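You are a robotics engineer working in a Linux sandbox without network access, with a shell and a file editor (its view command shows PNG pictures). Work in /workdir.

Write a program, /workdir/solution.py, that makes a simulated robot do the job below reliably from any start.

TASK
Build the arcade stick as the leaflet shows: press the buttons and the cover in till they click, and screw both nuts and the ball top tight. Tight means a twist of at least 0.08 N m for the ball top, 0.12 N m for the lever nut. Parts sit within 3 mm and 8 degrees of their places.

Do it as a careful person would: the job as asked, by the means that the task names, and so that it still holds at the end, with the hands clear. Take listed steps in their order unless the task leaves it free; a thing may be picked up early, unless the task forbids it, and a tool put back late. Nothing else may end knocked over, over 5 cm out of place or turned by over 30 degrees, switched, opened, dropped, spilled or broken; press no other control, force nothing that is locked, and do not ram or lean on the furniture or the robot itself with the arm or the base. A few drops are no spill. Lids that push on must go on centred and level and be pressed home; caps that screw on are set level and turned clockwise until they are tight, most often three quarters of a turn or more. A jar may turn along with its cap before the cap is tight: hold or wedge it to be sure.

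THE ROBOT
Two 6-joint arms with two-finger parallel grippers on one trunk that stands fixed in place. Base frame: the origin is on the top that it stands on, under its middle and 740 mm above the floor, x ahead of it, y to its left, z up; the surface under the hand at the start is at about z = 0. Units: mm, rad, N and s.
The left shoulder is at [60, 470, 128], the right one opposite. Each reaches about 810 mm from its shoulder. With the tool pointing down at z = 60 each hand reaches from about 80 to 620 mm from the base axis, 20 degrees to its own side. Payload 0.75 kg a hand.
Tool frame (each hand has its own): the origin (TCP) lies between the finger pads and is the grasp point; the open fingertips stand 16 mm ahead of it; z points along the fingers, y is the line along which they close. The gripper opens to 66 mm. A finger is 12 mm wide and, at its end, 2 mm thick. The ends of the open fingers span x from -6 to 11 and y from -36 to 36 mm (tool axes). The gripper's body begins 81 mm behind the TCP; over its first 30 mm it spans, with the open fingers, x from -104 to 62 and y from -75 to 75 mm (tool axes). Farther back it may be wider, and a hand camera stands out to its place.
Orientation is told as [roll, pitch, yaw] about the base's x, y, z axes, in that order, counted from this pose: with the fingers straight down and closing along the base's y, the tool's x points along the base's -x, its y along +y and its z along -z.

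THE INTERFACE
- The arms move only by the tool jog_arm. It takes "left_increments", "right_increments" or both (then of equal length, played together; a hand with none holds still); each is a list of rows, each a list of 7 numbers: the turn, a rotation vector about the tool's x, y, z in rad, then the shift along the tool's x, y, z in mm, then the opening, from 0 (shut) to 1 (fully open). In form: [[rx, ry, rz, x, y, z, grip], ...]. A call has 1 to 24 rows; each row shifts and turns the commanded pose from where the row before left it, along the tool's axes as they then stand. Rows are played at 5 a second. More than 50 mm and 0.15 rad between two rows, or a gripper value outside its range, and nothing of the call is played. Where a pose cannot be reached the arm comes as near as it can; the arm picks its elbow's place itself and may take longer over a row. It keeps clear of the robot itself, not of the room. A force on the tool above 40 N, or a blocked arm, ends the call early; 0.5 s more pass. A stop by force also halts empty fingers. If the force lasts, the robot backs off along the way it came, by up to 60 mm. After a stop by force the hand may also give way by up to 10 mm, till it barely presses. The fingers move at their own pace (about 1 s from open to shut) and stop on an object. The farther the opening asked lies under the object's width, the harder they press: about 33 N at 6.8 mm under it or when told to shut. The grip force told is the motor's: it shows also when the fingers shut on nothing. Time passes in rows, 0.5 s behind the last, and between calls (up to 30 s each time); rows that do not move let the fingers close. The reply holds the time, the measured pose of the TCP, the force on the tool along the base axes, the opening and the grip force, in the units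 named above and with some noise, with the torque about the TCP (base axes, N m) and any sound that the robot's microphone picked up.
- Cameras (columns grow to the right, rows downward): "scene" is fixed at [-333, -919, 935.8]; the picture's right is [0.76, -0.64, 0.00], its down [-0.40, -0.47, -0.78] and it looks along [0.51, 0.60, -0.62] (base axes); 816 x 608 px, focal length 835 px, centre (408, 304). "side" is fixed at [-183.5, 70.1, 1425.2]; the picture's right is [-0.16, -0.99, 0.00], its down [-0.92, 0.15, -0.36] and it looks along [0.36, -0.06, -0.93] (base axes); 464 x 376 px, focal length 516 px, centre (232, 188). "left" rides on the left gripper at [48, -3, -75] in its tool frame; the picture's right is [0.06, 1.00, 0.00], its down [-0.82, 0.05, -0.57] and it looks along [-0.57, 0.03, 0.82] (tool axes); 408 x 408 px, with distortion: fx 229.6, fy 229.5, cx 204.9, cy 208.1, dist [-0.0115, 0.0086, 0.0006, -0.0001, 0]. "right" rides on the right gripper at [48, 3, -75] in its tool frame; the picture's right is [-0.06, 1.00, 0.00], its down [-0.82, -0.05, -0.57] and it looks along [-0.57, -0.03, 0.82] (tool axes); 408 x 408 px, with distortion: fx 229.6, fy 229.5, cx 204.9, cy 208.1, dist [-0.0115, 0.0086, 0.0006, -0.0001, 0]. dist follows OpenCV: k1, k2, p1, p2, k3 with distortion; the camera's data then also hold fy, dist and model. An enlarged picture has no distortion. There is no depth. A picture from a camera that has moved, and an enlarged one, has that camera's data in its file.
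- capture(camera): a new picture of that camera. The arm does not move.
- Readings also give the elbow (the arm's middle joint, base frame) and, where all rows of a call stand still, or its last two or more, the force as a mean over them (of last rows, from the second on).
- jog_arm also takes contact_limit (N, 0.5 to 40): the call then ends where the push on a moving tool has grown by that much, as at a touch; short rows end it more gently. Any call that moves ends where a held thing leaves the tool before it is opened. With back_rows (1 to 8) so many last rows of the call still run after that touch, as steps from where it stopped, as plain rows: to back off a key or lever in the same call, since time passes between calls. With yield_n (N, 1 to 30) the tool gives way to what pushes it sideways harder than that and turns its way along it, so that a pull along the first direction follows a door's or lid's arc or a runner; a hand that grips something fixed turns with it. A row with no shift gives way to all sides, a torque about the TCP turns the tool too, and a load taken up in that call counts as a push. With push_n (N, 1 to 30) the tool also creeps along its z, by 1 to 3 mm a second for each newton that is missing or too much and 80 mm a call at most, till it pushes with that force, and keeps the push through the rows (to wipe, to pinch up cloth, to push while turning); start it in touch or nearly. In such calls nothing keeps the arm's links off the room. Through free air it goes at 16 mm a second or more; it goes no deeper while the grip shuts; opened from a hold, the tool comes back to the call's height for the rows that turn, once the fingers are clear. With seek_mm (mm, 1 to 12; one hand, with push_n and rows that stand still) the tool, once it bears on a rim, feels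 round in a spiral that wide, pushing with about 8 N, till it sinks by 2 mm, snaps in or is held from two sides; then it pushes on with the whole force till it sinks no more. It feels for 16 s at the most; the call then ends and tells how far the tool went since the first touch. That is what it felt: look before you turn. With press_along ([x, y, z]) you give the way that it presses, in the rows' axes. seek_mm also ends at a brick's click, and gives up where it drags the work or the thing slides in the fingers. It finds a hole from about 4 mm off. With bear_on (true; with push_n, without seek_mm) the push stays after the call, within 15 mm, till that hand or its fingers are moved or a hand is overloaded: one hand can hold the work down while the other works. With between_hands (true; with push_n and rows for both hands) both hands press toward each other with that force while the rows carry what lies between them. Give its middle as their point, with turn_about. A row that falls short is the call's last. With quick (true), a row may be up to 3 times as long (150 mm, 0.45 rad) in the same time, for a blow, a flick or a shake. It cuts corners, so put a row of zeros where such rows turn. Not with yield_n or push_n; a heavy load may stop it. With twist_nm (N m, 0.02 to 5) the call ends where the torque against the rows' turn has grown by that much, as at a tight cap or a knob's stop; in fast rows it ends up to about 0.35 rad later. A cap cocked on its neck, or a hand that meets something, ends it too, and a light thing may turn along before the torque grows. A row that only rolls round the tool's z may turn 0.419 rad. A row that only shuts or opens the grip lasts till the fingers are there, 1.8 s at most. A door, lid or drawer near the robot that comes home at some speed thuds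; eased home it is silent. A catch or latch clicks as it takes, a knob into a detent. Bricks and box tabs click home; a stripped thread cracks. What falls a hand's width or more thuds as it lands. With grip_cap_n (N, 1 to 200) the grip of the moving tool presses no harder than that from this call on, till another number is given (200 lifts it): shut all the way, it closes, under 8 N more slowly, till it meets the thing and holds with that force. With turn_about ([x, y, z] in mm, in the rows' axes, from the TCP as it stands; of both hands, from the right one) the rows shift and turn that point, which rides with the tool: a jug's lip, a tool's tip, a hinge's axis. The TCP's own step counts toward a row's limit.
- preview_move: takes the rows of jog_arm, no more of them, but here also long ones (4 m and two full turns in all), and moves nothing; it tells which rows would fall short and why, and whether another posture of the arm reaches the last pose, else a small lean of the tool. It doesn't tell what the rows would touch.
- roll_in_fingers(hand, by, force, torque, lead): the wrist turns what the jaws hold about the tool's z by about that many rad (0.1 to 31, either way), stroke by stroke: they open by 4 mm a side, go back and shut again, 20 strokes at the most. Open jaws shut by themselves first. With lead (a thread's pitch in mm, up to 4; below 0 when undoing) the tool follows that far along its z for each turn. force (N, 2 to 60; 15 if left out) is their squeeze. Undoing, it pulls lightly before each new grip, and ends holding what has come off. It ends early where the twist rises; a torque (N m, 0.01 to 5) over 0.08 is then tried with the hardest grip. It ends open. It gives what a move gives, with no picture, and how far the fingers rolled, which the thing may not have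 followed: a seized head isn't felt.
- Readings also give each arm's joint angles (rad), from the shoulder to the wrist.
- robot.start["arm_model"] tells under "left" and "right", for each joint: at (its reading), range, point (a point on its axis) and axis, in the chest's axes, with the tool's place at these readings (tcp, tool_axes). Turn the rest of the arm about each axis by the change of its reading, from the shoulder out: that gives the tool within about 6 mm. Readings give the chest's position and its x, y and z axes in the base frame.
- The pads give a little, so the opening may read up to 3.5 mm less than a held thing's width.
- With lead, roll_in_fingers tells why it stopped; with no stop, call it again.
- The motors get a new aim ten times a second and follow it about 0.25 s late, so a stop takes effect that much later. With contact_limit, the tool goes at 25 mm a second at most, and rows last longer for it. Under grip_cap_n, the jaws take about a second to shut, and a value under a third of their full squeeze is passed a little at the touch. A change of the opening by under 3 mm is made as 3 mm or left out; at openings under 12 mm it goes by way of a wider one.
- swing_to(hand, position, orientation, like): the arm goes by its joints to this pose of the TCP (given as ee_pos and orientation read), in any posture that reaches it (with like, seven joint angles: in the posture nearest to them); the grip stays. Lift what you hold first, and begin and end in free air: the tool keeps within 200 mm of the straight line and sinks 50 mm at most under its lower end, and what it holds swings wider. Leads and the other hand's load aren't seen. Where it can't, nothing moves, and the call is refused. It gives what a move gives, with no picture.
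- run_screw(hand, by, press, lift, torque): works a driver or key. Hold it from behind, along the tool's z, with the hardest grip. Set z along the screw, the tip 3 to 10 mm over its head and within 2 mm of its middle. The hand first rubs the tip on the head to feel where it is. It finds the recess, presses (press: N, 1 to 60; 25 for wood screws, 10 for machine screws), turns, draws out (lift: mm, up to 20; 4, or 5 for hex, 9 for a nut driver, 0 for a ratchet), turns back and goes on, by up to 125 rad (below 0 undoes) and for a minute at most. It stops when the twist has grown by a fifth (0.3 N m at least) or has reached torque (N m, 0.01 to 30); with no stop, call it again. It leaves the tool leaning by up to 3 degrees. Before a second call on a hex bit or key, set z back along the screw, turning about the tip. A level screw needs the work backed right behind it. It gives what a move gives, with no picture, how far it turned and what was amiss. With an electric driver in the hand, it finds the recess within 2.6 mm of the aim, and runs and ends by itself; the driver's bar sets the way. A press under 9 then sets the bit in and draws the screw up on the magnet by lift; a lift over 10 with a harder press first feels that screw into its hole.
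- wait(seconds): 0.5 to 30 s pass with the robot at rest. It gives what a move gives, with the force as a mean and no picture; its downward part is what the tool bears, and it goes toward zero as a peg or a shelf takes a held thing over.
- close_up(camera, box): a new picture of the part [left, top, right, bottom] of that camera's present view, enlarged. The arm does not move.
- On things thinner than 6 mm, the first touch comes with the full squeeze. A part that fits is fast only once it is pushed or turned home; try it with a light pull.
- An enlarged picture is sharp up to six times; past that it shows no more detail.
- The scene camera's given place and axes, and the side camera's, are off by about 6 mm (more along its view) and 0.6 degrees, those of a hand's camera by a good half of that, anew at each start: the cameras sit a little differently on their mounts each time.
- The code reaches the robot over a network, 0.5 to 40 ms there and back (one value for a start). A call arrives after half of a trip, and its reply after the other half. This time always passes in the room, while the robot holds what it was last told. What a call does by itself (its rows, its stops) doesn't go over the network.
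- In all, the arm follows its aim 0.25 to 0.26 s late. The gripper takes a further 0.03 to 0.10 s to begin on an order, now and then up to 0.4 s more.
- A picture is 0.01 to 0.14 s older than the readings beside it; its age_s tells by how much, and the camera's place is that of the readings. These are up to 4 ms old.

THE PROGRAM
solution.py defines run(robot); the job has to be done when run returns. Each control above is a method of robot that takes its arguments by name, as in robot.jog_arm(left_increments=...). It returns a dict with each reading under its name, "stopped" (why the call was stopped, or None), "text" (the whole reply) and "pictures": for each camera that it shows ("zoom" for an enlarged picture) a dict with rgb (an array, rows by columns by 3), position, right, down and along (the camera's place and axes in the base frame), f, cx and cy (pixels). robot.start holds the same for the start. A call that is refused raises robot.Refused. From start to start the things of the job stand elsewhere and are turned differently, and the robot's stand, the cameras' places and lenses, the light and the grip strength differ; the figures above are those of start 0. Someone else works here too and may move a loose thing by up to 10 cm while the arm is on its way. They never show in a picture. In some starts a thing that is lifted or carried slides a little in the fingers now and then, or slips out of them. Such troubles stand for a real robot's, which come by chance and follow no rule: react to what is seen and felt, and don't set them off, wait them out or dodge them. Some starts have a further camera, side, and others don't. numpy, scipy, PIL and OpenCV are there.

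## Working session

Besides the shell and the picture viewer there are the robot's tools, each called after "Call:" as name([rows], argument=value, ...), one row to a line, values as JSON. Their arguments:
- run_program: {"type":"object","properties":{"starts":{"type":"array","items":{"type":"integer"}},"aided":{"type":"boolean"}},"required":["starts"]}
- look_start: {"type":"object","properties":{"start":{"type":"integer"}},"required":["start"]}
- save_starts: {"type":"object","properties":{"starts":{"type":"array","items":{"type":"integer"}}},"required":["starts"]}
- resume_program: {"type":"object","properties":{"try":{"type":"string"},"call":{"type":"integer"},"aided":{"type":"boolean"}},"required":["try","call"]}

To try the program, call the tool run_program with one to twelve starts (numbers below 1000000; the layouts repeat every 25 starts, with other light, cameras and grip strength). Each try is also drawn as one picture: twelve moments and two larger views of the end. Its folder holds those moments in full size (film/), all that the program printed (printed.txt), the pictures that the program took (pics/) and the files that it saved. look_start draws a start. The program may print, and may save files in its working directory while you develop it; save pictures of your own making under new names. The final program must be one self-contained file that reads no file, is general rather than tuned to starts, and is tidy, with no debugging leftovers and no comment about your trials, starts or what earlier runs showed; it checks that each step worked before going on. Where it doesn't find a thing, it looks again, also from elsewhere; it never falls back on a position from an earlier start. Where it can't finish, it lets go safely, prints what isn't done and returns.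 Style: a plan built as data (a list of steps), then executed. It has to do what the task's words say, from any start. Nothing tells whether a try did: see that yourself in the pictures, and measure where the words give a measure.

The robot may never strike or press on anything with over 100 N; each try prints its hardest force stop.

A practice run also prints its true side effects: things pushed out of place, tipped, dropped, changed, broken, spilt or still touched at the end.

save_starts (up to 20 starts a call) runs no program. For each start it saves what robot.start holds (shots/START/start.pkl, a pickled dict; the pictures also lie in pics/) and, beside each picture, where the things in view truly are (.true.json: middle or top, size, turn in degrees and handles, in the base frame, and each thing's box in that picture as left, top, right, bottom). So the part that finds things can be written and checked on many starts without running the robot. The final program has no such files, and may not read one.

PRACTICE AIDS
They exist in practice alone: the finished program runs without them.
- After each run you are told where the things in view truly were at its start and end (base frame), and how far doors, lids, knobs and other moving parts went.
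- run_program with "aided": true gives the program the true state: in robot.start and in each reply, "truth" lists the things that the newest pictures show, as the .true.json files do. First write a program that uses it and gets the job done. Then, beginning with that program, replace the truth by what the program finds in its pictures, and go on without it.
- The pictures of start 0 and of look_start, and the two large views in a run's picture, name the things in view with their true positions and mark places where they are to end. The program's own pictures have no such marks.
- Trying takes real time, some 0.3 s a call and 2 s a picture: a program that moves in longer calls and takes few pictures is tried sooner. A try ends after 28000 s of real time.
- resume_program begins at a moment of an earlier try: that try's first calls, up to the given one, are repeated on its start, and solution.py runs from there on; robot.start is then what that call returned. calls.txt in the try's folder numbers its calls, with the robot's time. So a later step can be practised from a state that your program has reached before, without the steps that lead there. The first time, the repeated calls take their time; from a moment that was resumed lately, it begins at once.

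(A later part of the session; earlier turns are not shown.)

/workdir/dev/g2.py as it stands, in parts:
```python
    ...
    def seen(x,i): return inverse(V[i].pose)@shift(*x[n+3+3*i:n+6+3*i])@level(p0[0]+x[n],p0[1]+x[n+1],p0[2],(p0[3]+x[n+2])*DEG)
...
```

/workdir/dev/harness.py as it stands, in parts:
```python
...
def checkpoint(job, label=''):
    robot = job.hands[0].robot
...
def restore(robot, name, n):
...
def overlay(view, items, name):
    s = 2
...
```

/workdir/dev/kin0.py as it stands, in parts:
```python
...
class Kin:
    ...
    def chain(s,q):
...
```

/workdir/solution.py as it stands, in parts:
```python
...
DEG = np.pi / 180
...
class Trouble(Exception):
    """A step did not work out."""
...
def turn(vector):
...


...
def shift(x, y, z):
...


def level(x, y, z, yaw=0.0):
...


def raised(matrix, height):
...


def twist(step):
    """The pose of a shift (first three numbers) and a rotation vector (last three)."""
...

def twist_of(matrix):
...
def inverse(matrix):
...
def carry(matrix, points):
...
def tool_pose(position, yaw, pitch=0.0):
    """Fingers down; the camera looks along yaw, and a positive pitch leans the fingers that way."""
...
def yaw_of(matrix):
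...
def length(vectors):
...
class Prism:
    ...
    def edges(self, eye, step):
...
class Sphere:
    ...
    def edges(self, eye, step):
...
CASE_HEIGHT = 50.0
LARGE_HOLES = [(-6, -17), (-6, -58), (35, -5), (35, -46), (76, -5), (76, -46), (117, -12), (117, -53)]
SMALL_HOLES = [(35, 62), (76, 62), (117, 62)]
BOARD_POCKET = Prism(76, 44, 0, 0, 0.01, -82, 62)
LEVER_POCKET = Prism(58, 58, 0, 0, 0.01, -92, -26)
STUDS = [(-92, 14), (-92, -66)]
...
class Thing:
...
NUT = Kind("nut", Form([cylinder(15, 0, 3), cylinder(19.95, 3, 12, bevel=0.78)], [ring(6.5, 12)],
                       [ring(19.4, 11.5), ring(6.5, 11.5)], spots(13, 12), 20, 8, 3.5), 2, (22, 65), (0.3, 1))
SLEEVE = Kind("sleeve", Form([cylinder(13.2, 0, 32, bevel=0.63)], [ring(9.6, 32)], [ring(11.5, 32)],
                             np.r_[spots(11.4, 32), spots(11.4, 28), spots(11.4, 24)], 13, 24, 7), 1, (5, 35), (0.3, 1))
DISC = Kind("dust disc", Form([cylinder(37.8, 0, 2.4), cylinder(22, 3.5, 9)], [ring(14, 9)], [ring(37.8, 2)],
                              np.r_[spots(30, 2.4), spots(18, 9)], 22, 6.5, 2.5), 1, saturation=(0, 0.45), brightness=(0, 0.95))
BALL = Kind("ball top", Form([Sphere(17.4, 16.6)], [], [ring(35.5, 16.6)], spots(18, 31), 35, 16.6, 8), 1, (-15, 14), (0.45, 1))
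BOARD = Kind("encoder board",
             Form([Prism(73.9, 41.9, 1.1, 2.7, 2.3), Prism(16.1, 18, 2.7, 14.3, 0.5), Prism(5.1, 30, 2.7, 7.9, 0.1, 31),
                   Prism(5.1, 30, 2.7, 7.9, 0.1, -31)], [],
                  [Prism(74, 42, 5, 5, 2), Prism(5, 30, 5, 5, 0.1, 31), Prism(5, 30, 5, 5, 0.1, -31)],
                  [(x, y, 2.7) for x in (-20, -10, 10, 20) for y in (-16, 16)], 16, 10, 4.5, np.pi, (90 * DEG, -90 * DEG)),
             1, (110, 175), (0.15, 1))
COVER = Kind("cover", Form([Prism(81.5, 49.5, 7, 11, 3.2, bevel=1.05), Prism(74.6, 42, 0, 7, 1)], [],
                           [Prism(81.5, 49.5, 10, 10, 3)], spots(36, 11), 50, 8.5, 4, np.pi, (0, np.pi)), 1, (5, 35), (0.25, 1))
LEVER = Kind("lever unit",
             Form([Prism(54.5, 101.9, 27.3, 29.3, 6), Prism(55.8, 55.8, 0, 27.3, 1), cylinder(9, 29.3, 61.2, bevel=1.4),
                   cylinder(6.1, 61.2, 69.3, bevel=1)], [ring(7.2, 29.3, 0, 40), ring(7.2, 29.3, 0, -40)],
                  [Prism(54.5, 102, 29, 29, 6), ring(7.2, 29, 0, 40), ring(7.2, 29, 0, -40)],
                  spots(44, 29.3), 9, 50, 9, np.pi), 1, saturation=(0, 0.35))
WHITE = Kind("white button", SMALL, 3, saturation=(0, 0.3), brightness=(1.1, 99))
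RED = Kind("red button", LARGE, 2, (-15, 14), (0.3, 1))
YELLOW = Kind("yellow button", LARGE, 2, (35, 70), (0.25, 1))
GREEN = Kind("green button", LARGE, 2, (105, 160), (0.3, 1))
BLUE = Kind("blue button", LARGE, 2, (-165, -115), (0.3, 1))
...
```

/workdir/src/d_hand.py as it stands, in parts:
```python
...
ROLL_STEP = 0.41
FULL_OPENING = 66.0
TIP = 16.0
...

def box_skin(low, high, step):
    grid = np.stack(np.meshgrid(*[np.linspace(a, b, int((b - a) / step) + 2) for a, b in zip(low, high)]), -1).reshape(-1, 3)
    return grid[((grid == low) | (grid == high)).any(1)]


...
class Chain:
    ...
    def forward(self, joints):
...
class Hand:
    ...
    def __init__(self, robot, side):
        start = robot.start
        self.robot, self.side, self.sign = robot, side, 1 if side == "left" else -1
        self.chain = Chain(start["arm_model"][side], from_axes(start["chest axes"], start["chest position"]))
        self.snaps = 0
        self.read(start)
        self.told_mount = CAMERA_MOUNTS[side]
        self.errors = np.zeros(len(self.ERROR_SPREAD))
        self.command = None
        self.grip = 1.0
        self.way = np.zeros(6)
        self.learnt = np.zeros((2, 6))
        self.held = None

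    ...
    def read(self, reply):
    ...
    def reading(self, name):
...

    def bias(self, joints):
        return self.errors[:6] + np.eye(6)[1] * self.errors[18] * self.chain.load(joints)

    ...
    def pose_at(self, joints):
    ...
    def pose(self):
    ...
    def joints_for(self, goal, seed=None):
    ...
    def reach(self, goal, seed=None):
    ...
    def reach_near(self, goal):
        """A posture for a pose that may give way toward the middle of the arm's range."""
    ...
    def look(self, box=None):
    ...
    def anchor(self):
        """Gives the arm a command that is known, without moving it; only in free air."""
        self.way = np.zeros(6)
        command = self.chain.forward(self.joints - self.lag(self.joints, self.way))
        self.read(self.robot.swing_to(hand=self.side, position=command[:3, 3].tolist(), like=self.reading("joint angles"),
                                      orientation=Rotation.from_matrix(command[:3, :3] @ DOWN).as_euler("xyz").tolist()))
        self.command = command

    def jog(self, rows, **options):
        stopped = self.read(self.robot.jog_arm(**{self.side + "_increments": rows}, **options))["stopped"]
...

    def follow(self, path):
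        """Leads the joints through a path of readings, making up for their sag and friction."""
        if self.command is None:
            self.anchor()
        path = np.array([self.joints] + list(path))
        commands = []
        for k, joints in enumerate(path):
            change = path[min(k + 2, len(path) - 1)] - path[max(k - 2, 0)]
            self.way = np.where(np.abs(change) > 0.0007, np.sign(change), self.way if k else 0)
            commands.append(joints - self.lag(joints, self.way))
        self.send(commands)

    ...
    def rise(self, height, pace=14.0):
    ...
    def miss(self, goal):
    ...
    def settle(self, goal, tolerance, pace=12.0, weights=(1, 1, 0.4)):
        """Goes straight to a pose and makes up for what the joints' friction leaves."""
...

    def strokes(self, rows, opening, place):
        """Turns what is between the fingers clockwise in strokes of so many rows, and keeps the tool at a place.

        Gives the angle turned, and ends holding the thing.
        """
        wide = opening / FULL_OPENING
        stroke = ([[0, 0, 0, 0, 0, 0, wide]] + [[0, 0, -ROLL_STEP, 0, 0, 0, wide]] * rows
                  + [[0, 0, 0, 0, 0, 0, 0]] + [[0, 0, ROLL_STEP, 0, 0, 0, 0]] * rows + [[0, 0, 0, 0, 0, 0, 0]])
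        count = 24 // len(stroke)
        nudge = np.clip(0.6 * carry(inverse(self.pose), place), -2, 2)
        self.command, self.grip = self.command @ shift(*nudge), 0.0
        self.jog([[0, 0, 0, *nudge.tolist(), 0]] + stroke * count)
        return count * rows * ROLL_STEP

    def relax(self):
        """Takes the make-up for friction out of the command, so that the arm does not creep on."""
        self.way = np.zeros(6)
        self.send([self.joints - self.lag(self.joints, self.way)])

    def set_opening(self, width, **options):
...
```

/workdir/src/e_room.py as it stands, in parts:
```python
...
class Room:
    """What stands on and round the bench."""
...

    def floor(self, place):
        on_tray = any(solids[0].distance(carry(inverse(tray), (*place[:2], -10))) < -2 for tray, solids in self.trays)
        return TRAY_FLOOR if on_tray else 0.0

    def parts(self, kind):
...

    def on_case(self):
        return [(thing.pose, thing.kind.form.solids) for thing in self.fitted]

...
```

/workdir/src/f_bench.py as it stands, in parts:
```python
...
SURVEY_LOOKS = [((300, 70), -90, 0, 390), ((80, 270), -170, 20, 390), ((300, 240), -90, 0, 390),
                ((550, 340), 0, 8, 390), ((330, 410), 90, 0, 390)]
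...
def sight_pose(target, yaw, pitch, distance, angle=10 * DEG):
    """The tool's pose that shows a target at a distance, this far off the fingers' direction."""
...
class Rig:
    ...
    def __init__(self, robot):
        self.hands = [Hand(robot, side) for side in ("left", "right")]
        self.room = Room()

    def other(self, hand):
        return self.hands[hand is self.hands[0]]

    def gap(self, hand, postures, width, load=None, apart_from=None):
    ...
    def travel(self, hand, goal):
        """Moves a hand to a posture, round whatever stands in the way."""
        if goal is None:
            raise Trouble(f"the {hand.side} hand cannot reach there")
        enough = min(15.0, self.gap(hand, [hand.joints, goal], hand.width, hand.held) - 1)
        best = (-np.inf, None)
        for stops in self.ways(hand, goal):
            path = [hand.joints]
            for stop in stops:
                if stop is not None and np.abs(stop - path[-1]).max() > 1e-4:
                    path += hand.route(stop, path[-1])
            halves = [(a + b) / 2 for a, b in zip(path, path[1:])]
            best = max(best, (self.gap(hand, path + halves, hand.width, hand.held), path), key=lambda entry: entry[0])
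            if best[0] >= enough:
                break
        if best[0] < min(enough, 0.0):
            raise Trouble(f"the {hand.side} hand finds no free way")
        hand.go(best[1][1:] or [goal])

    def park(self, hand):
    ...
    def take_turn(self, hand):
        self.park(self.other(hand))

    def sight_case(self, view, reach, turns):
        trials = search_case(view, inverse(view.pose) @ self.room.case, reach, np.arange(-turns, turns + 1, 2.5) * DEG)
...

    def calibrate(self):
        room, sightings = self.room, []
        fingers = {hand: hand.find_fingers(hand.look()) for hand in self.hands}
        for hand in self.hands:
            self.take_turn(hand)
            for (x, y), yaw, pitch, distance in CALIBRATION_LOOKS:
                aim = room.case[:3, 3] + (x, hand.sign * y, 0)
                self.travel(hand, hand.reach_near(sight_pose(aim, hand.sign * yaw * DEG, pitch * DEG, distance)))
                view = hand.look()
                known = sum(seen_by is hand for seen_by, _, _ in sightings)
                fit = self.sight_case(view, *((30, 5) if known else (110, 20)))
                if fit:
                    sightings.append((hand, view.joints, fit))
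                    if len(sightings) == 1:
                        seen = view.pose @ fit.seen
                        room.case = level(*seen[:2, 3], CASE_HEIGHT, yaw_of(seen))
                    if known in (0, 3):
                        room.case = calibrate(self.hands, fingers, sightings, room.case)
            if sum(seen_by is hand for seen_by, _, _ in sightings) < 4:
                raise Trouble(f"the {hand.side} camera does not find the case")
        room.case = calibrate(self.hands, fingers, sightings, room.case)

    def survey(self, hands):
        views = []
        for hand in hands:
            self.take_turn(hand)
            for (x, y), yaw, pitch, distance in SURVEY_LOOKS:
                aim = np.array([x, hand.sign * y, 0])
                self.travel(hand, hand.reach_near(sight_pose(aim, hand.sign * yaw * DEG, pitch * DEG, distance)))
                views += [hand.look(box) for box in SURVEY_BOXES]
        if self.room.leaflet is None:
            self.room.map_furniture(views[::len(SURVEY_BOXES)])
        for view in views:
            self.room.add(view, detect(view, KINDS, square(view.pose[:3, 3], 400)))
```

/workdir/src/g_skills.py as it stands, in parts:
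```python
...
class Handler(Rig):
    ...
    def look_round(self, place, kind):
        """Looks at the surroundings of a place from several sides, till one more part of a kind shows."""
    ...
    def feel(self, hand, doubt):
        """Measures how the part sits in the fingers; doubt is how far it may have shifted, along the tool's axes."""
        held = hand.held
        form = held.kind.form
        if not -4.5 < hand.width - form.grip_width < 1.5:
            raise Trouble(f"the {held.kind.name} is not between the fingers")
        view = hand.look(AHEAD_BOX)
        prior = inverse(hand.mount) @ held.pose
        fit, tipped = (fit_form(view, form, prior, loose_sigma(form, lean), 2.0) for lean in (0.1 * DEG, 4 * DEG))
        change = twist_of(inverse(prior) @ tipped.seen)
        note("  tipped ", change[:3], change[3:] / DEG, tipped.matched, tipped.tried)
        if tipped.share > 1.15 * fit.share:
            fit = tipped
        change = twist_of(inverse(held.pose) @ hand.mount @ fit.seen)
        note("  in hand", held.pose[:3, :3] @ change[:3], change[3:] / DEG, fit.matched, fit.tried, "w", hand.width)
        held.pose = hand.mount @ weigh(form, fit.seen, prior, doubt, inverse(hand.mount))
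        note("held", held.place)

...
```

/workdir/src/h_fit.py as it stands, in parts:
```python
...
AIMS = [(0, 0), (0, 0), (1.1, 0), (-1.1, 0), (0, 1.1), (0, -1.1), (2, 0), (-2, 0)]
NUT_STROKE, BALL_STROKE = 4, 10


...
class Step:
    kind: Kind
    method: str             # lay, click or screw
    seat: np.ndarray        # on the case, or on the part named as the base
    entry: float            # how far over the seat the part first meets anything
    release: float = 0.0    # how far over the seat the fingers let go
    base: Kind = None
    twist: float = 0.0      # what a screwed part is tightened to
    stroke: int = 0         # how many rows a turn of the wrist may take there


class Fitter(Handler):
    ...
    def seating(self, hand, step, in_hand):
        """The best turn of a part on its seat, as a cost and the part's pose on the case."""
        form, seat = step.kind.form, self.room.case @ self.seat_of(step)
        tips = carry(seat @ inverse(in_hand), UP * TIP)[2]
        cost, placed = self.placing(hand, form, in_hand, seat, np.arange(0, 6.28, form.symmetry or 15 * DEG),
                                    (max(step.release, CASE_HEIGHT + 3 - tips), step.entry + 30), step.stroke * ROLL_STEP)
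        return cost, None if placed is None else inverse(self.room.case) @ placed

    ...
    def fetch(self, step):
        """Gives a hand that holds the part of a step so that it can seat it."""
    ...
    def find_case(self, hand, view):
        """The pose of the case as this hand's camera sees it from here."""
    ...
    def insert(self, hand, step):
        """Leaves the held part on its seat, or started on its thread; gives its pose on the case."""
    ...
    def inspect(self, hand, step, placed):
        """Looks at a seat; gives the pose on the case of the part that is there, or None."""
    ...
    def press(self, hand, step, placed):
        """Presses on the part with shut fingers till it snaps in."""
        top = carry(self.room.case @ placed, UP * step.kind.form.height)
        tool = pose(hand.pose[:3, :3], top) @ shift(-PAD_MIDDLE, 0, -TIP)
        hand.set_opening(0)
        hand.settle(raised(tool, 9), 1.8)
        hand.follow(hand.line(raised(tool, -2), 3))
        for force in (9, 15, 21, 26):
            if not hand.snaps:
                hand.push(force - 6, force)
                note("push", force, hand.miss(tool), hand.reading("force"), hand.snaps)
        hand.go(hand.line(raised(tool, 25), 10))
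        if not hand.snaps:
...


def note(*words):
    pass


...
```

View /workdir/v/balls.png

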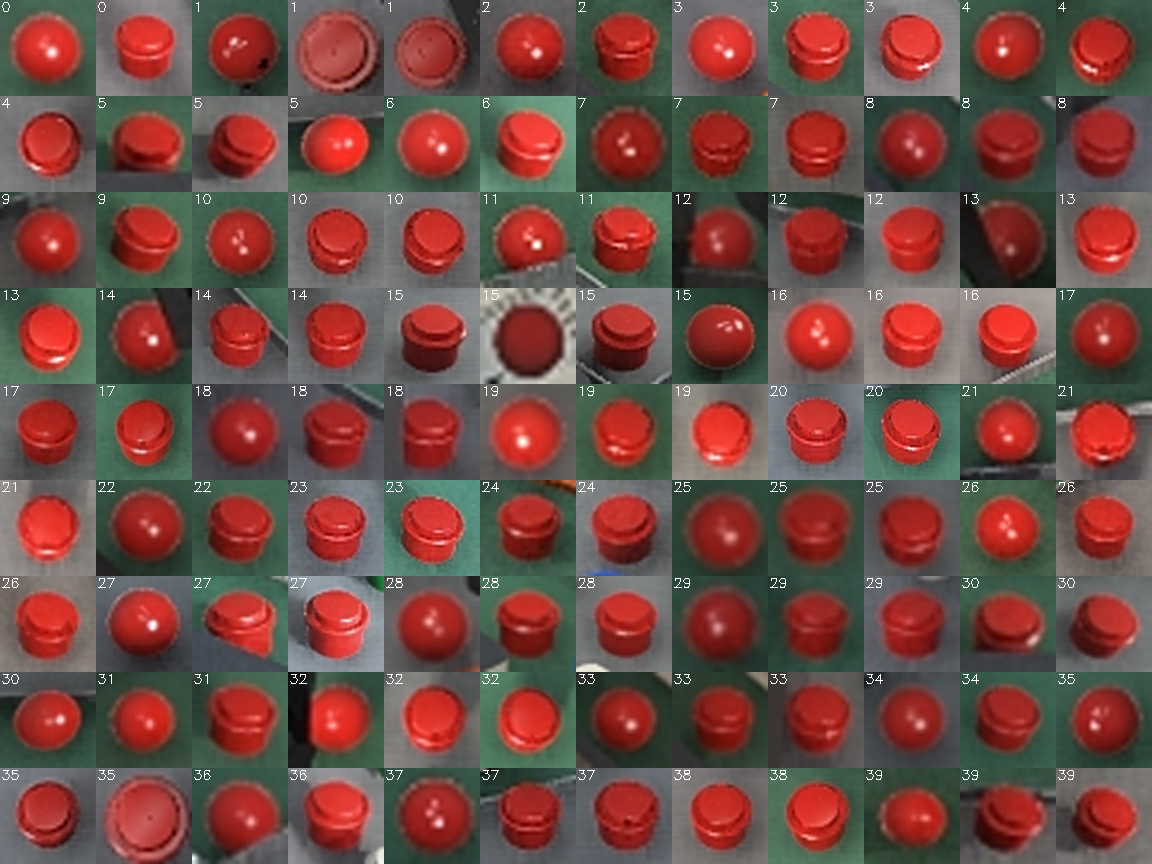

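```bash
cd /workdir && cp -r src bak/src_ctx5a && python3 - <<'E'
import re
p='src/d_hand.py'; s=open(p).read()
s=s.replace('''        self.command = None
        self.grip = 1.0
''','''        self.command, self.anchored = self.chain.forward(self.joints), False
        self.grip = 1.0
''')
a=s.index("        self.command = command\n\n    def jog"); b=s.index("    def follow(self, path):")
s=s[:a]+'''        self.command, self.anchored = command, True

    def jog(self, rows, **options):
        """Plays rows; tells whether a rise of the twist ended them."""
        stopped = self.read(self.robot.jog_arm(**{self.side + "_increments": rows}, **options))["stopped"]
        for row in rows:
            self.command, self.grip = self.command @ pose(turn(row[:3]), row[3:6]), row[6]
        if stopped:
            self.command, self.anchored = self.chain.forward(self.joints), False
            if "torque grew" not in stopped:
                raise Trouble(f"the {self.side} hand {stopped}")
        return bool(stopped)

    def send(self, commands):
        """Plays commanded joint angles, a row each."""
        poses = [self.command]
        for joints in commands:
            start = poses[-1]
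            step = twist_of(inverse(start) @ self.chain.forward(joints))
            count = int(max(length(step[:3]) / 48, length(step[3:]) / 0.145)) + 1
            poses += [start @ twist(step * k / count) for k in range(1, count + 1)]
        rows = [[*np.roll(twist_of(inverse(a) @ b), 3).tolist(), self.grip] for a, b in zip(poses, poses[1:])]
        for first in range(0, len(rows), 24):
            self.jog(rows[first:first + 24])

'''+s[b:]
s=s.replace('''        if self.command is None:
            self.anchor()
''','')
a=s.index("    def strokes(self"); b=s.index("    def relax(self)")
s=s[:a]+'''    def strokes(self, stroke, opening, start):
        """Turns what is between the fingers clockwise, in strokes that begin at a posture.

        Gives the angle turned, or None where the twist rose.
        """
        nudge = np.clip(0.6 * carry(inverse(self.pose), self.pose_at(start)[:3, 3]), -2, 2)
        rows = regrip(start[5] - self.joints[5], opening, nudge) + roll(stroke, 0)
        more = regrip(stroke, opening) + roll(stroke, 0)
        count = (24 - len(rows)) // len(more)
        return None if self.jog(rows + more * count, twist_nm=0.08) else (count + 1) * stroke

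    def tighten(self, goal, opening, start):
        """Turns on in small steps from a posture; tells whether the twist reached a goal."""
        self.jog(regrip(start[5] - self.joints[5], opening))
        self.relax()
        for _ in range(14):
            self.jog(roll(0.025, 0) * 2)
            note("twist", self.reading("wrist_torque")[2], self.width, self.miss(self.pose_at(start)))
            if self.reading("wrist_torque")[2] > goal:
                return True
        return False

'''+s[b:]
s=s.replace('''def box_skin(''','''def roll(angle, opening):
    """Rows that roll the tool clockwise."""
    count = max(1, int(np.ceil(abs(angle) / ROLL_STEP - 0.01)))
    return [[0, 0, float(angle) / count, 0, 0, 0, opening / FULL_OPENING]] * count


def regrip(angle, opening, nudge=np.zeros(3)):
    """Rows that let go, roll back by an angle and take hold again."""
    wide = opening / FULL_OPENING
    return [[0, 0, 0, 0, 0, 0, wide]] + [[0, 0, 0, *nudge.tolist(), wide]] * bool(nudge.any()) + roll(-angle, opening) + roll(0, 0)


def box_skin(''')
open(p,'w').write(s)

p='src/f_bench.py'; s=open(p).read()
s=s.replace('''        enough = min(15.0,''','''        if not hand.anchored:
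            hand.anchor()
        enough = min(15.0,''')
s=s.replace('''    def survey(self, hands):
        views = []
        for hand in hands:
            self.take_turn(hand)
            for (x, y), yaw, pitch, distance in SURVEY_LOOKS:
                aim = np.array([x, hand.sign * y, 0])
                self.travel(hand, hand.reach_near(sight_pose(aim, hand.sign * yaw * DEG, pitch * DEG, distance)))
''','''    def survey(self, aside=0):
        """Maps the bench; the looks are turned aside by so many degrees."""
        views = []
        for hand in self.hands[::-1]:
            self.take_turn(hand)
            hand.grip = 1.0
            for (x, y), yaw, pitch, distance in SURVEY_LOOKS:
                aim = np.array([x, hand.sign * y, 0])
                self.travel(hand, hand.reach_near(sight_pose(aim, hand.sign * (yaw + aside) * DEG, pitch * DEG, distance)))
''')
s=s.replace('''    def calibrate(self):''','''    def search_for_case(self, hand):
        """Finds the case anew from high above."""
        self.take_turn(hand)
        for yaw in (0, -45, 45):
            aim = self.room.case[:3, 3] + (0, hand.sign * 30, 0)
            self.travel(hand, hand.reach_near(sight_pose(aim, hand.sign * yaw * DEG, 0, 290)))
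            view = hand.look()
            fit = self.sight_case(view, 120, 35)
            if fit:
                self.room.place_case(view.pose @ fit.seen)
                return
        raise Trouble("the case is not to be found")

    def calibrate(self):''')
s=s.replace('''                        seen = view.pose @ fit.seen
                        room.case = level(*seen[:2, 3], CASE_HEIGHT, yaw_of(seen))
''','''                        room.place_case(view.pose @ fit.seen)
''')
open(p,'w').write(s)

p='src/e_room.py'; s=open(p).read()
s=s.replace('''    def floor(self, place):''','''    def place_case(self, seen):
        self.case = level(*seen[:2, 3], CASE_HEIGHT, yaw_of(seen))

    def floor(self, place):''')
s=s.replace('''    def on_case(self):''','''    def surplus(self):
        """The loose things of those kinds of which the map holds more than there are."""
        kinds = [thing.kind for thing in self.loose + self.fitted]
        return [thing for thing in self.loose if kinds.count(thing.kind) > thing.kind.count]

    def on_case(self):''')
open(p,'w').write(s)

p='src/h_fit.py'; s=open(p).read()
s=s.replace("NUT_STROKE, BALL_STROKE = 4, 10\n","TWIST_MARGIN = 0.12\n")
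s=s.replace("    stroke: int = 0         # how many rows a turn of the wrist may take there","    stroke: float = 0.0     # how far the wrist may turn there")
s=s.replace("step.stroke * ROLL_STEP","step.stroke")
s=s.replace('''        seen = view.pose @ fit.seen
        room.case = level(*seen[:2, 3], CASE_HEIGHT, yaw_of(seen))
        return seen
''','''        room.place_case(view.pose @ fit.seen)
        return view.pose @ fit.seen
''')
s=s.replace("for force in (9, 15, 21, 26):","for force in (9, 15, 21, 26, 31):")
a=s.index("\n\ndef note(")
s=s[:a]+'''
    def screw(self, hand, step, placed):
        """Runs a started part down its thread, with the wrist's axis on it, and tightens it."""
        form = step.kind.form
        centred, opening = tool_pose((0, 0, form.grip_height - form.grip_depth + TIP + 1.5), 0), form.grip_width + 6.5
        turned_to = self.seating(hand, step, inverse(centred))[1]
        if turned_to is None:
            raise Trouble(f"the {hand.side} hand cannot turn the {step.kind.name}")
        hand.grip = opening / FULL_OPENING
        over = step.entry + form.height - form.grip_height + form.grip_depth + 4
        self.travel(hand, hand.reach(raised(self.room.case @ turned_to @ centred, over + 6)))
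        tool = self.find_case(hand, hand.look()) @ turned_to @ centred
        hand.settle(raised(tool, over), 1.3)
        hand.settle(tool, 1.3, 5.0, (1, 1, 0.5))
        hand.relax()
        start, turns = hand.joints_for(tool, hand.joints), 0.0
        while turns < step.entry + 5:
            angle = hand.strokes(step.stroke, opening, start)
            note("turns", turns, hand.miss(tool), hand.reading("force"), hand.reading("wrist_torque")[2], hand.width)
            if not -4.5 < hand.width - form.grip_width < 1.5 and angle is not None:
                raise Trouble(f"the {step.kind.name} is not between the fingers")
            if angle is None and hand.tighten(step.twist + TWIST_MARGIN, opening, start):
                hand.set_opening(opening)
                hand.rise(over + 10, 7.0)
                return
            turns += (angle or 1.0) / (2 * np.pi)
        raise Trouble(f"the {step.kind.name} does not get tight")
'''
open(p,'w').write(s)
open('src/i_job.py','w').write('''

# ---------------------------------------------------------------- the job

ATTEMPTS = 6


class Job(Fitter):
    """Works through a plan, and gets over mishaps on the way."""

    def search(self, kind):
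        """Looks for a kind of which the map holds no part."""
        for thing in self.room.surplus():
            if not self.room.parts(kind):
                self.look_round(thing.place, kind)
        for aside in (35, -35):
            if not self.room.parts(kind):
                self.survey(aside)

    def recover(self, hand):
        """Gets the hand clear, and finds again what it has lost."""
        held = hand.held
        if held is not None and not hand.holds(held.kind.form):
            hand.held = None
            hand.set_opening(held.kind.form.grip_width + 10)
        place = hand.pose[:3, 3]
        if self.gap(hand, [hand.joints], hand.width, hand.held) < 15:
            hand.rise(50)
        if held is not None and hand.held is None:
            self.look_round(place * (1, 1, 0), held.kind)

    def carry_out(self, step):
        placed = None
        for hand in self.hands:
            hand.snaps = 0
        for _ in range(ATTEMPTS):
            try:
                if placed is None:
                    if self.busy.held is None:
                        self.search(step.kind)
                        self.fetch(step)
                    placed = self.insert(self.busy, step)
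                found = self.inspect(self.busy, step, placed)
                if found is None:
                    placed = None
                    raise Trouble(f"the {step.kind.name} is not on its seat")
                if step.method != "lay":
                    (self.press if step.method == "click" else self.screw)(self.busy, step, found)
                self.room.fitted.append(Thing(step.kind, found if step.method == "lay" else placed))
                return
            except Trouble as trouble:
                print(f"Trying again: {trouble}")
                self.recover(self.busy)
        raise Trouble(f"the {step.kind.name} could not be fitted")


def note(*words):
    pass


def seat(spot, z):
    return level(*spot, z)


LEVER_SPOT, BOARD_SPOT = (LEVER_POCKET.x, LEVER_POCKET.y), (BOARD_POCKET.x, BOARD_POCKET.y)
PLAN = ([Step(BOARD, "lay", seat(BOARD_SPOT, -23.2), 23), Step(COVER, "click", seat(BOARD_SPOT, -7), 7, 3)]
        + [Step(WHITE, "click", seat(hole, -17), 17, 6) for hole in SMALL_HOLES]
        + [Step(kind, "click", seat(hole, -17), 17, 6)
           for kind, hole in zip((RED, RED, YELLOW, YELLOW, GREEN, GREEN, BLUE, BLUE), LARGE_HOLES)]
        + [Step(LEVER, "lay", seat(LEVER_SPOT, -27.2), 27.2)]
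        + [Step(NUT, "screw", seat(stud, 2.2), 5, twist=0.12, stroke=4 * ROLL_STEP) for stud in STUDS]
        + [Step(kind, "lay", shift(0, 0, 29.3), 40, base=LEVER) for kind in (SLEEVE, DISC)]
        + [Step(BALL, "screw", shift(0, 0, 61.3), 8, base=LEVER, twist=0.08, stroke=10 * ROLL_STEP)])
''')
p='src/f_bench.py'; s=open(p).read()
s=s.replace('''        self.room = Room()

    def other(self, hand):
        return self.hands[hand is self.hands[0]]
''','''        self.busy = self.hands[0]
        self.room = Room()

    def other(self, hand):
        return self.hands[hand is self.hands[0]]
''')
s=s.replace('''        self.park(self.other(hand))
''','''        self.park(self.other(hand))
        self.busy = hand
''')
open(p,'w').write(s)
p='src/d_hand.py'; s=open(p).read()
s=s.replace('''    def bias(self, joints):''','''    def holds(self, form):
        return -4.5 < self.width - form.grip_width < 1.5 and self.grip == 0

    def bias(self, joints):''')
open(p,'w').write(s)
p='src/g_skills.py'; s=open(p).read()
s=s.replace("if not -4.5 < hand.width - form.grip_width < 1.5:","if not hand.holds(form):")
open(p,'w').write(s)
p='src/h_fit.py'; s=open(p).read()
s=s.replace("if not -4.5 < hand.width - form.grip_width < 1.5 and angle is not None:","if angle is not None and not hand.holds(form):")
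open(p,'w').write(s)
E
cat > dev/dbg.py <<'E'

_fit_edges = fit_edges
DRAW = [False, 0]
def fit_edges(view, edges, prior, sigma, reaches, start=None):
    fit = _fit_edges(view, edges, prior, sigma, reaches, start)
    if DRAW[0] and sys._getframe(2).f_code.co_name != 'detect':
        key = sys._getframe(1).f_code.co_name
        view.items = {**getattr(view, 'items', {}), key: (edges(fit.seen), fit.seen)}
        if not hasattr(view, 'name'): view.name = f'o{DRAW[1].n:04d}'
        overlay(view, view.items.values(), view.name)
    return fit
def upgrade(job, draw=True):
    job.__class__ = Job
    job.busy = getattr(job, 'busy', job.hands[0])
    for h in job.hands:
        h.snaps = getattr(h, 'snaps', 0); h.anchored = getattr(h, 'anchored', h.command is not None)
    DRAW[:] = draw, job.hands[0].robot
    return job
def note(*words):
    print(f'{getattr(DRAW[1], "n", "")}  ', *[round(float(w), 2) if isinstance(w, (float, np.floating)) else w for w in words])
def steps(job, ks):
    for k in ks:
        print(f'== step {k} {PLAN[k].kind.name}'); t = time.time()
        job.carry_out(PLAN[k])
        checkpoint(job, f'step {k} done, {time.time() - t:.0f} s real, clock {job.busy.reply["clock"]}')
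E
cat > dev/x7.py <<'E'
def run(robot):
    job = upgrade(restore(robot, '020_start0', 161))
    job.room.fitted = [Thing(PLAN[k].kind, PLAN[k].seat) for k in (0, 1, 13)]
    steps(job, range(14, 19))
E
dev/build.sh dev/harness.py dev/dbg.py dev/x7.py; grep -n "restore\|fitted" runs/025_start0/solution.py | tail -4
```

```text
1831 solution.py
1446:        bases = [thing.pose for thing in self.room.fitted if thing.kind is step.base]
1648:def restore(robot, name, n):
1677:    job = upgrade(restore(robot, '020_start0', 161))
1679:    room.fitted = [Thing(PLAN[k].kind, PLAN[k].seat) for k in (0, 1, 13)]
```

```bash
cd /workdir && tail -8 solution.py && grep -n "def strokes" -A 26 src/d_hand.py
```

```text
    for k in ks:
        print(f'== step {k} {PLAN[k].kind.name}'); t = time.time()
        job.carry_out(PLAN[k])
        checkpoint(job, f'step {k} done, {time.time() - t:.0f} s real, clock {job.busy.reply["clock"]}')
def run(robot):
    job = upgrade(restore(robot, '020_start0', 161))
    job.room.fitted = [Thing(PLAN[k].kind, PLAN[k].seat) for k in (0, 1, 13)]
    steps(job, range(14, 19))
360:    def strokes(self, stroke, opening, start):
361-        """Turns what is between the fingers clockwise, in strokes that begin at a posture.
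362-
363-        Gives the angle turned, or None where the twist rose.
364-        """
365-        nudge = np.clip(0.6 * carry(inverse(self.pose), self.pose_at(start)[:3, 3]), -2, 2)
366-        rows = regrip(start[5] - self.joints[5], opening, nudge) + roll(stroke, 0)
367-        more = regrip(stroke, opening) + roll(stroke, 0)
368-        count = (24 - len(rows)) // len(more)
369-        return None if self.jog(rows + more * count, twist_nm=0.08) else (count + 1) * stroke
370-
371-    def tighten(self, goal, opening, start):
372-        """Turns on in small steps from a posture; tells whether the twist reached a goal."""
373-        self.jog(regrip(start[5] - self.joints[5], opening))
374-        self.relax()
375-        for _ in range(14):
376-            self.jog(roll(0.025, 0) * 2)
377-            note("twist", self.reading("wrist_torque")[2], self.width, self.miss(self.pose_at(start)))
378-            if self.reading("wrist_torque")[2] > goal:
379-                return True
380-        return False
381-
382-    def relax(self):
383-        """Takes the make-up for friction out of the command, so that the arm does not creep on."""
384-        self.way = np.zeros(6)
385-        self.send([self.joints - self.lag(self.joints, self.way)])
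386-
```

Call:
resume_program(try="020_start0", call=161)

```text
start 0: the program crashed; ended at 407 s after 112 calls; force stops 0; side effects: none; picture: runs/030_start0/film.png
truly, at the start (base frame, mm): arcade stick case middle [252.0, -15.0, 29.0], turned -89.0 degrees; lever unit middle [278.0, 341.0, 39.0], turned -19.0 degrees; shaft sleeve middle [131.0, 324.0, 16.0], turned 77.0 degrees; dust disc middle [397.0, 357.0, 9.0], turned 13.0 degrees; encoder board middle [589.0, 285.0, 7.0], turned 24.0 degrees; large push button middle [284.0, -310.0, 17.0], turned -90.0 degrees; large push button middle [424.0, 29.0, 13.0], turned -159.0 degrees; large push button middle [233.0, -511.0, 13.0], turned -64.0 degrees; large push button middle [442.0, -487.0, 13.0], turned -73.0 degrees; large push button middle [270.0, -382.0, 17.0], turned -151.0 degrees; large push button middle [346.0, -310.0, 17.0], turned -90.0 degrees; large push button middle [411.0, -180.0, 13.0], turned -135.0 degrees; large push button middle [423.0, -329.0, 17.0], turned 91.0 degrees; small push button middle [124.0, -200.0, 13.0], turned 149.0 degrees; small push button middle [284.0, -248.0, 17.0], turned -90.0 degrees; small push button middle [211.0, -312.0, 17.0], turned -130.0 degrees
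truly, at the end (base frame, mm): arcade stick case middle [252.0, -15.0, 29.0], turned -89.0 degrees; lever unit middle [278.0, 341.0, 39.0], turned -19.0 degrees; shaft sleeve middle [131.0, 324.0, 16.0], turned 77.0 degrees; dust disc middle [397.0, 357.0, 9.0], turned 13.0 degrees; encoder board middle [312.0, 69.0, 34.0], turned -89.0 degrees; large push button middle [284.0, -310.0, 17.0], turned -90.0 degrees; large push button middle [424.0, 29.0, 13.0], turned -159.0 degrees; large push button middle [233.0, -511.0, 13.0], turned -64.0 degrees; large push button middle [442.0, -487.0, 13.0], turned -73.0 degrees; large push button middle [270.0, -382.0, 17.0], turned -151.0 degrees; large push button middle [346.0, -310.0, 17.0], turned -90.0 degrees; large push button middle [411.0, -180.0, 13.0], turned -135.0 degrees; large push button middle [423.0, -329.0, 17.0], turned 91.0 degrees; small push button middle [124.0, -200.0, 13.0], turned 149.0 degrees; small push button middle [284.0, -248.0, 17.0], turned -90.0 degrees; small push button middle [211.0, -312.0, 17.0], turned -130.0 degrees
== step 14 nut
161   grasp left [376.16 280.95   4.  ] 0.99 32 0.0 True
Trying again: the nut is no longer where it was
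166   grasp left [374.74 280.16   4.  ] 0.99 32 0.0 True
Trying again: the nut is no longer where it was
176   grasp left [377.2  277.75   4.  ] 0.99 32 0.0 True
Trying again: the nut is no longer where it was
186   grasp left [350.63 203.39   4.  ] 2.71 32 0.0 True
Trying again: the nut is no longer where it was
250   grasp left [376.99 278.34   4.  ] 0.99 32 0.0 True
Trying again: the nut is no longer where it was
259   grasp left [376.05 281.92   4.  ] 0.99 32 0.0 True
261     raw [-0.27  0.11  0.23] 77 118
261   found [376.6  281.92   4.01] [376.05 281.92   4.  ] 0.97
264     raw [-0.63 -0.84 -0.56] 81 156
Trying again: the fingers do not get round the nut
Traceback (most recent call last):
  File "solution.py", line 1831, in run
    steps(job, range(14, 19))
    ~~~~~^^^^^^^^^^^^^^^^^^^^
  File "solution.py", line 1826, in steps
    job.carry_out(PLAN[k])
    ~~~~~~~~~~~~~^^^^^^^^^
  File "solution.py", line 1733, in carry_out
    raise Trouble(f"the {step.kind.name} could not be fitted")
<run_path>.Trouble: the nut could not be fitted
```

```bash
cd /workdir && head -20 runs/030_start0/trace.txt | cut -c1-200; ls runs/030_start0 runs/030_start0/pics | head -60; sed -n 155,170p runs/030_start0/calls.txt; sed -n 155,165p runs/020_start0/calls.txt; sed -n 155,165p runs/025_start0/calls.txt
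```

```text
[0.0+4.4s c=246.9] 162 jog_arm left rows=24 p=[468.9, 229.3, 112.9] F=[-4.1, 2.7, -1.2] w=66.1 g=0.0 stop=None ["left joints allow a turn about the tool's z of: [2.443, -3.665]"]
[0.0+0.7s c=247.8] 163 jog_arm left rows=2 p=[478.8, 235.1, 112.8] F=[-5.4, 2.0, -0.6] w=66.1 g=0.0 stop=None ["left joints allow a turn about the tool's z of: [2.269, -3.665]"]
[0.0+0.4s c=None] 164 close_up {'camera': 'left', 'box': [84, 10, 324, 250]}
[0.4+2.6s c=251.6] 165 jog_arm left rows=15 p=[465.5, 273.9, 240.4] F=[4.8, -3.1, 2.0] w=66.1 g=0.1 stop=None ["left joints allow a turn about the tool's z of: [2.269, -3.84]"]
[0.0+0.5s c=None] 166 close_up {'camera': 'left', 'box': [0, 0, 284, 284]}
[1.2+1.9s c=254.2] 167 jog_arm left rows=16 p=[511.8, 213.1, 262.4] F=[-4.2, 2.7, -1.6] w=66.1 g=0.0 stop=None ['left hand out of reach, approached as far as the arm can: row 5 (row 5: the arm is stre
[0.0+0.4s c=None] 168 close_up {'camera': 'left', 'box': [84, 10, 324, 250]}
[0.2+0.9s c=255.1] 169 jog_arm left rows=24 p=[511.5, 212.0, 262.1] F=[-1.5, 0.7, 0.2] w=66.1 g=0.1 stop=None ['left hand out of reach, approached as far as the arm can: row 1 (row 1: the arm is stret
[0.0+0.4s c=None] 170 close_up {'camera': 'left', 'box': [0, 0, 308, 308]}
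[1.1+1.3s c=256.6] 171 jog_arm left rows=24 p=[512.5, 208.6, 249.4] F=[1.3, 0.4, -0.8] w=66.1 g=0.1 stop=None ['left hand out of reach, approached as far as the arm can: row 1 (row 1: the arm is stret
[0.0+2.6s c=259.9] 172 jog_arm left rows=14 p=[525.0, 276.4, 229.0] F=[8.6, -4.4, 3.8] w=66.1 g=0.0 stop=None ["left joints allow a turn about the tool's z of: [2.967, -2.967]"]
[0.0+0.5s c=None] 173 close_up {'camera': 'left', 'box': [0, 0, 408, 408]}
[0.4+1.3s c=261.7] 174 jog_arm left rows=24 p=[534.9, 230.7, 245.4] F=[-3.7, 2.7, -1.5] w=66.1 g=0.0 stop=None ['left hand out of reach, approached as far as the arm can: row 4 (row 4: the arm is stre
[0.0+0.9s c=263.0] 175 jog_arm left rows=4 p=[519.2, 215.5, 230.1] F=[9.5, -4.9, 4.0] w=66.1 g=0.0 stop=None ["left joints allow a turn about the tool's z of: [2.269, -3.665]"]
[0.0+0.4s c=None] 176 close_up {'camera': 'left', 'box': [0, 0, 408, 408]}
[1.3+1.6s c=264.9] 177 jog_arm left rows=21 p=[530.6, 220.9, 246.5] F=[-2.7, 0.4, -0.7] w=66.1 g=0.1 stop=None ['left hand out of reach, approached as far as the arm can: row 1 (row 1: the arm is stre
[0.0+0.7s c=None] 178 close_up {'camera': 'left', 'box': [84, 10, 324, 250]}
[0.3+0.8s c=265.9] 179 jog_arm left rows=20 p=[531.1, 220.4, 240.4] F=[-0.2, 0.6, 0.4] w=66.1 g=0.1 stop=None ['left hand out of reach, approached as far as the arm can: row 1 (row 1: the arm is stret
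[0.0+0.4s c=None] 180 close_up {'camera': 'left', 'box': [0, 0, 408, 408]}
[0.4+0.7s c=267.1] 181 jog_arm left rows=24 p=[532.9, 219.6, 243.2] F=[1.3, 0.5, -0.2] w=66.1 g=0.0 stop=None ['left hand out of reach, approached as far as the arm can: row 1 (row 1: the arm is stret
runs/030_start0:
calls.txt
film
film.png
o0261.jpg
o0264.jpg
pics
printed.txt
solution.py
trace.txt

runs/030_start0/pics:
189_left.json
189_left.png
192_zoom.json
192_zoom.png
195_zoom.json
195_zoom.png
197_zoom.json
197_zoom.png
199_zoom.json
199_zoom.png
202_zoom.json
202_zoom.png
205_zoom.json
205_zoom.png
208_zoom.json
208_zoom.png
210_zoom.json
210_zoom.png
213_zoom.json
213_zoom.png
216_zoom.json
216_zoom.png
218_zoom.json
218_zoom.png
220_zoom.json
220_zoom.png
223_zoom.json
223_zoom.png
227_zoom.json
227_zoom.png
229_zoom.json
229_zoom.png
232_zoom.json
232_zoom.png
235_zoom.json
235_zoom.png
240_right.json
240_right.png
241_zoom.json
241_zoom.png
242_zoom.json
242_zoom.png
244_right.json
244_right.png
245_zoom.json
245_zoom.png
246_zoom.json
246_zoom.png
155 231.8 s capture
156 233.8 s jog_arm
157 236.3 s jog_arm
158 237.6 s jog_arm
159 239.3 s jog_arm
160 241.1 s jog_arm
161 241.1 s capture
162 246.9 s jog_arm
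163 247.8 s jog_arm
164 247.8 s close_up
165 251.6 s jog_arm
166 251.6 s close_up
167 254.2 s jog_arm
168 254.2 s close_up
169 255.1 s jog_arm
170 255.1 s close_up
155 232.2 s capture
156 234.2 s jog_arm
157 236.8 s jog_arm
158 237.9 s jog_arm
159 239.6 s jog_arm
160 241.3 s jog_arm
161 241.3 s capture
162 248.3 s jog_arm
163 249.5 s jog_arm
164 249.5 s close_up
165 251.5 s jog_arm
155 232.2 s capture
156 234.1 s jog_arm
157 236.7 s jog_arm
158 237.8 s jog_arm
159 239.5 s jog_arm
160 241.2 s jog_arm
161 241.2 s capture
162 247.0 s jog_arm
163 247.9 s jog_arm
164 247.9 s close_up
165 250.1 s jog_arm
```

View /workdir/runs/030_start0/film.png

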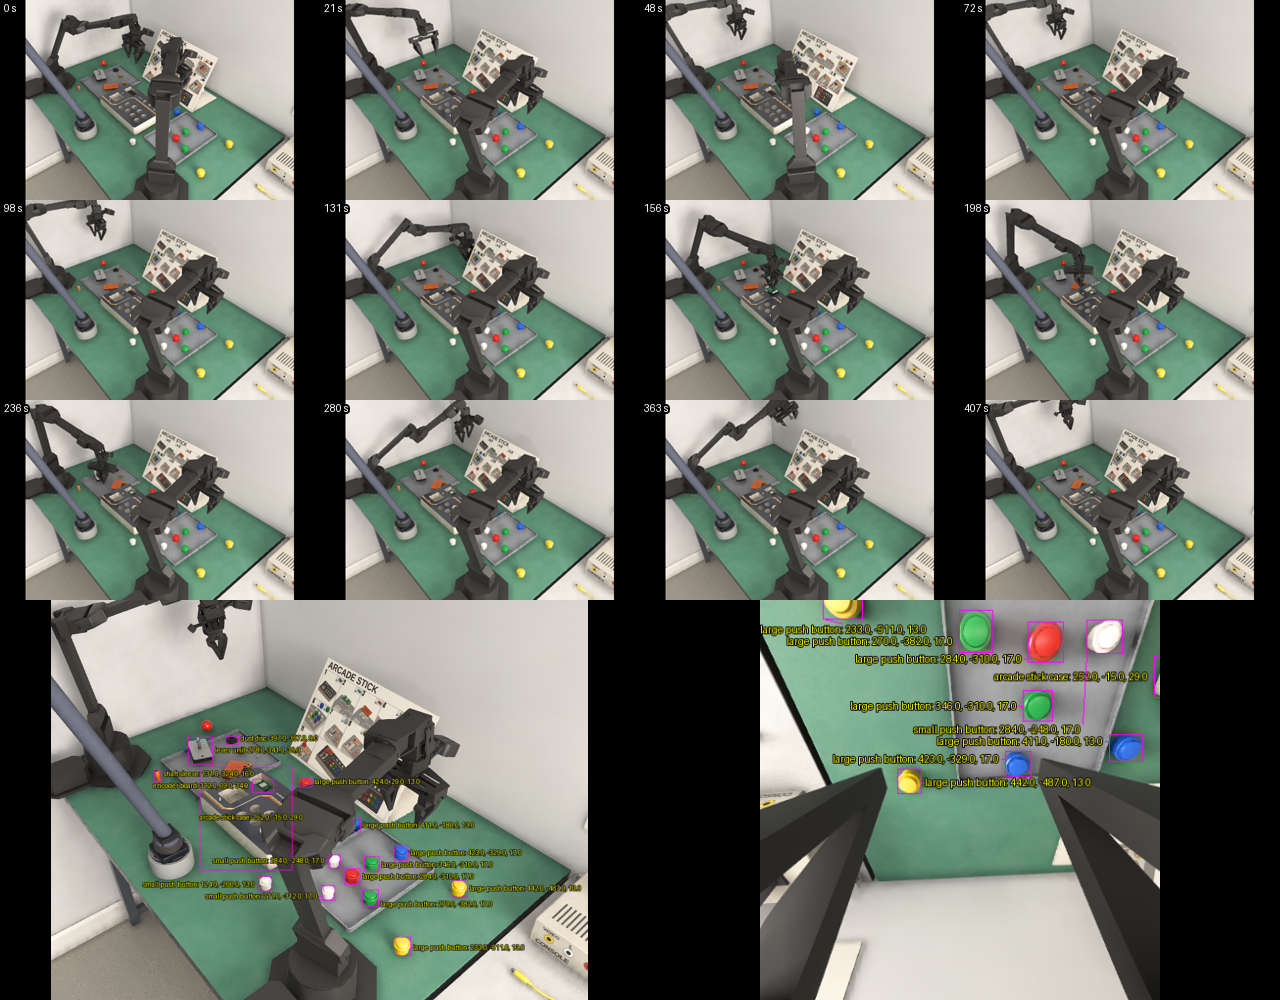

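```bash
cd /workdir && paste <(sed -n 84,135p runs/020_start0/calls.txt) <(sed -n 84,135p runs/030_start0/calls.txt) | awk '{print $1,$2,$4,$6, $6-$2}' | tr '\n' ';'; echo; grep -E "^(9[5-9]|10[0-9]|11[0-9]) " runs/020_start0/trace.txt | cut -c1-110
```

```text
84 119.4 close_up 119.4 0;85 123.7 jog_arm 123.7 0;86 128.7 jog_arm 128.7 0;87 128.7 close_up 128.7 0;88 130.7 jog_arm 130.7 0;89 130.8 close_up 130.8 0;90 132.9 jog_arm 132.9 0;91 134.7 jog_arm 134.7 0;92 136.4 jog_arm 136.4 0;93 138.1 jog_arm 138.1 0;94 139.0 jog_arm 139.0 0;95 140.9 jog_arm 140.9 0;96 140.9 close_up 140.9 0;97 146.7 jog_arm 146.7 0;98 152.0 jog_arm 152.0 0;99 154.1 jog_arm 154.1 0;100 154.1 close_up 154.1 0;101 154.2 capture 154.2 0;102 156.2 jog_arm 156.2 0;103 156.2 capture 156.2 0;104 158.4 jog_arm 158.4 0;105 160.7 jog_arm 160.7 0;106 161.8 jog_arm 161.8 0;107 164.2 jog_arm 164.2 0;108 165.9 jog_arm 165.9 0;109 165.9 capture 165.9 0;110 168.7 jog_arm 168.7 0;111 168.7 close_up 168.7 0;112 170.7 jog_arm 170.7 0;113 170.7 close_up 170.7 0;114 172.9 jog_arm 172.9 0;115 174.5 jog_arm 174.5 0;116 176.5 jog_arm 176.5 0;117 176.5 close_up 176.5 0;118 182.1 jog_arm 181.1 -1;119 184.6 jog_arm 183.6 -1;120 184.6 close_up 183.6 -1;121 184.7 capture 183.8 -0.9;122 186.7 jog_arm 185.8 -0.9;123 186.7 capture 185.8 -0.9;124 188.5 jog_arm 187.5 -1;125 189.6 jog_arm 189.2 -0.4;126 191.3 jog_arm 191.0 -0.3;127 192.8 jog_arm 192.3 -0.5;128 194.5 jog_arm 194.0 -0.5;129 196.3 jog_arm 195.7 -0.6;130 198.4 jog_arm 197.8 -0.6;131 199.7 jog_arm 199.2 -0.5;132 201.4 jog_arm 200.9 -0.5;133 203.1 jog_arm 202.6 -0.5;134 203.2 capture 202.6 -0.6;135 209.7 jog_arm 209.2 -0.5;
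95 jog_arm left rows=7 p=[587.7, 287.2, 68.6] F=[-1.0, 0.3, -3.1] w=14.8 g=33.2 stop=None ["left joints allow 
96 close_up {'camera': 'left', 'box': [84, 10, 324, 250]}
97 jog_arm left rows=24 p=[336.5, 325.4, 170.9] F=[-4.2, 2.3, -2.2] w=14.8 g=33.1 stop=None ["left joints allo
98 jog_arm left rows=24 p=[339.3, 132.4, 131.0] F=[-3.7, 4.4, -1.7] w=14.8 g=32.9 stop=None ["left joints allo
99 jog_arm left rows=8 p=[316.2, 61.4, 101.6] F=[1.2, -0.6, 0.6] w=14.8 g=33.5 stop=None ["left joints allow a
100 close_up {'camera': 'left', 'box': [84, 10, 324, 250]}
101 capture {'camera': 'left'}
102 jog_arm left rows=7 p=[316.4, 61.9, 77.2] F=[0.8, -0.6, 1.1] w=14.8 g=32.7 stop=None ["left joints allow a
103 capture {'camera': 'left'}
104 jog_arm left rows=8 p=[316.2, 62.6, 65.6] F=[0.4, -1.1, 1.5] w=14.8 g=33.1 stop=None ["left joints allow a
105 jog_arm left rows=9 p=[316.5, 62.5, 51.2] F=[0.6, -0.5, 5.6] w=14.8 g=33.3 stop=None ["left joints allow a
106 jog_arm left rows=2 p=[316.2, 63.0, 48.8] F=[-0.4, -0.6, 0.9] w=22.9 g=0.0 stop=None ["left joints allow a
107 jog_arm left rows=9 p=[315.9, 62.0, 92.7] F=[0.2, -1.4, -2.8] w=22.9 g=0.0 stop=None ["left joints allow a
108 jog_arm left rows=6 p=[316.7, 61.0, 116.8] F=[0.2, 0.0, -3.2] w=65.5 g=0.0 stop=None ["left joints allow a
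109 capture {'camera': 'left'}
110 jog_arm left rows=10 p=[282.0, 214.6, 93.4] F=[3.1, -4.2, -0.2] w=65.5 g=0.0 stop=None ["left joints allow
111 close_up {'camera': 'left', 'box': [84, 10, 324, 250]}
112 jog_arm left rows=7 p=[280.1, 217.5, 51.8] F=[0.8, -0.5, 1.4] w=61.5 g=0.0 stop=None ["left joints allow a
113 close_up {'camera': 'left', 'box': [84, 10, 324, 250]}
114 jog_arm left rows=8 p=[280.9, 216.4, 21.8] F=[0.6, 0.1, 1.5] w=61.5 g=0.1 stop=None ["left joints allow a 
115 jog_arm left rows=1 p=[280.8, 216.5, 21.4] F=[0.1, 1.4, 6.5] w=48.7 g=32.9 stop=None ["left joints allow a
116 jog_arm left rows=7 p=[280.0, 216.4, 70.5] F=[-0.5, -0.4, -3.5] w=48.7 g=33.3 stop=None ["left joints allo
117 close_up {'camera': 'left', 'box': [84, 10, 324, 250]}
118 jog_arm left rows=24 p=[309.1, 95.8, 118.6] F=[-1.5, 4.1, -0.6] w=48.7 g=33.4 stop=None ["left joints allo
119 jog_arm left rows=10 p=[310.7, 64.9, 97.9] F=[0.6, -0.7, 2.7] w=48.7 g=32.9 stop=None ["left joints allow 
```

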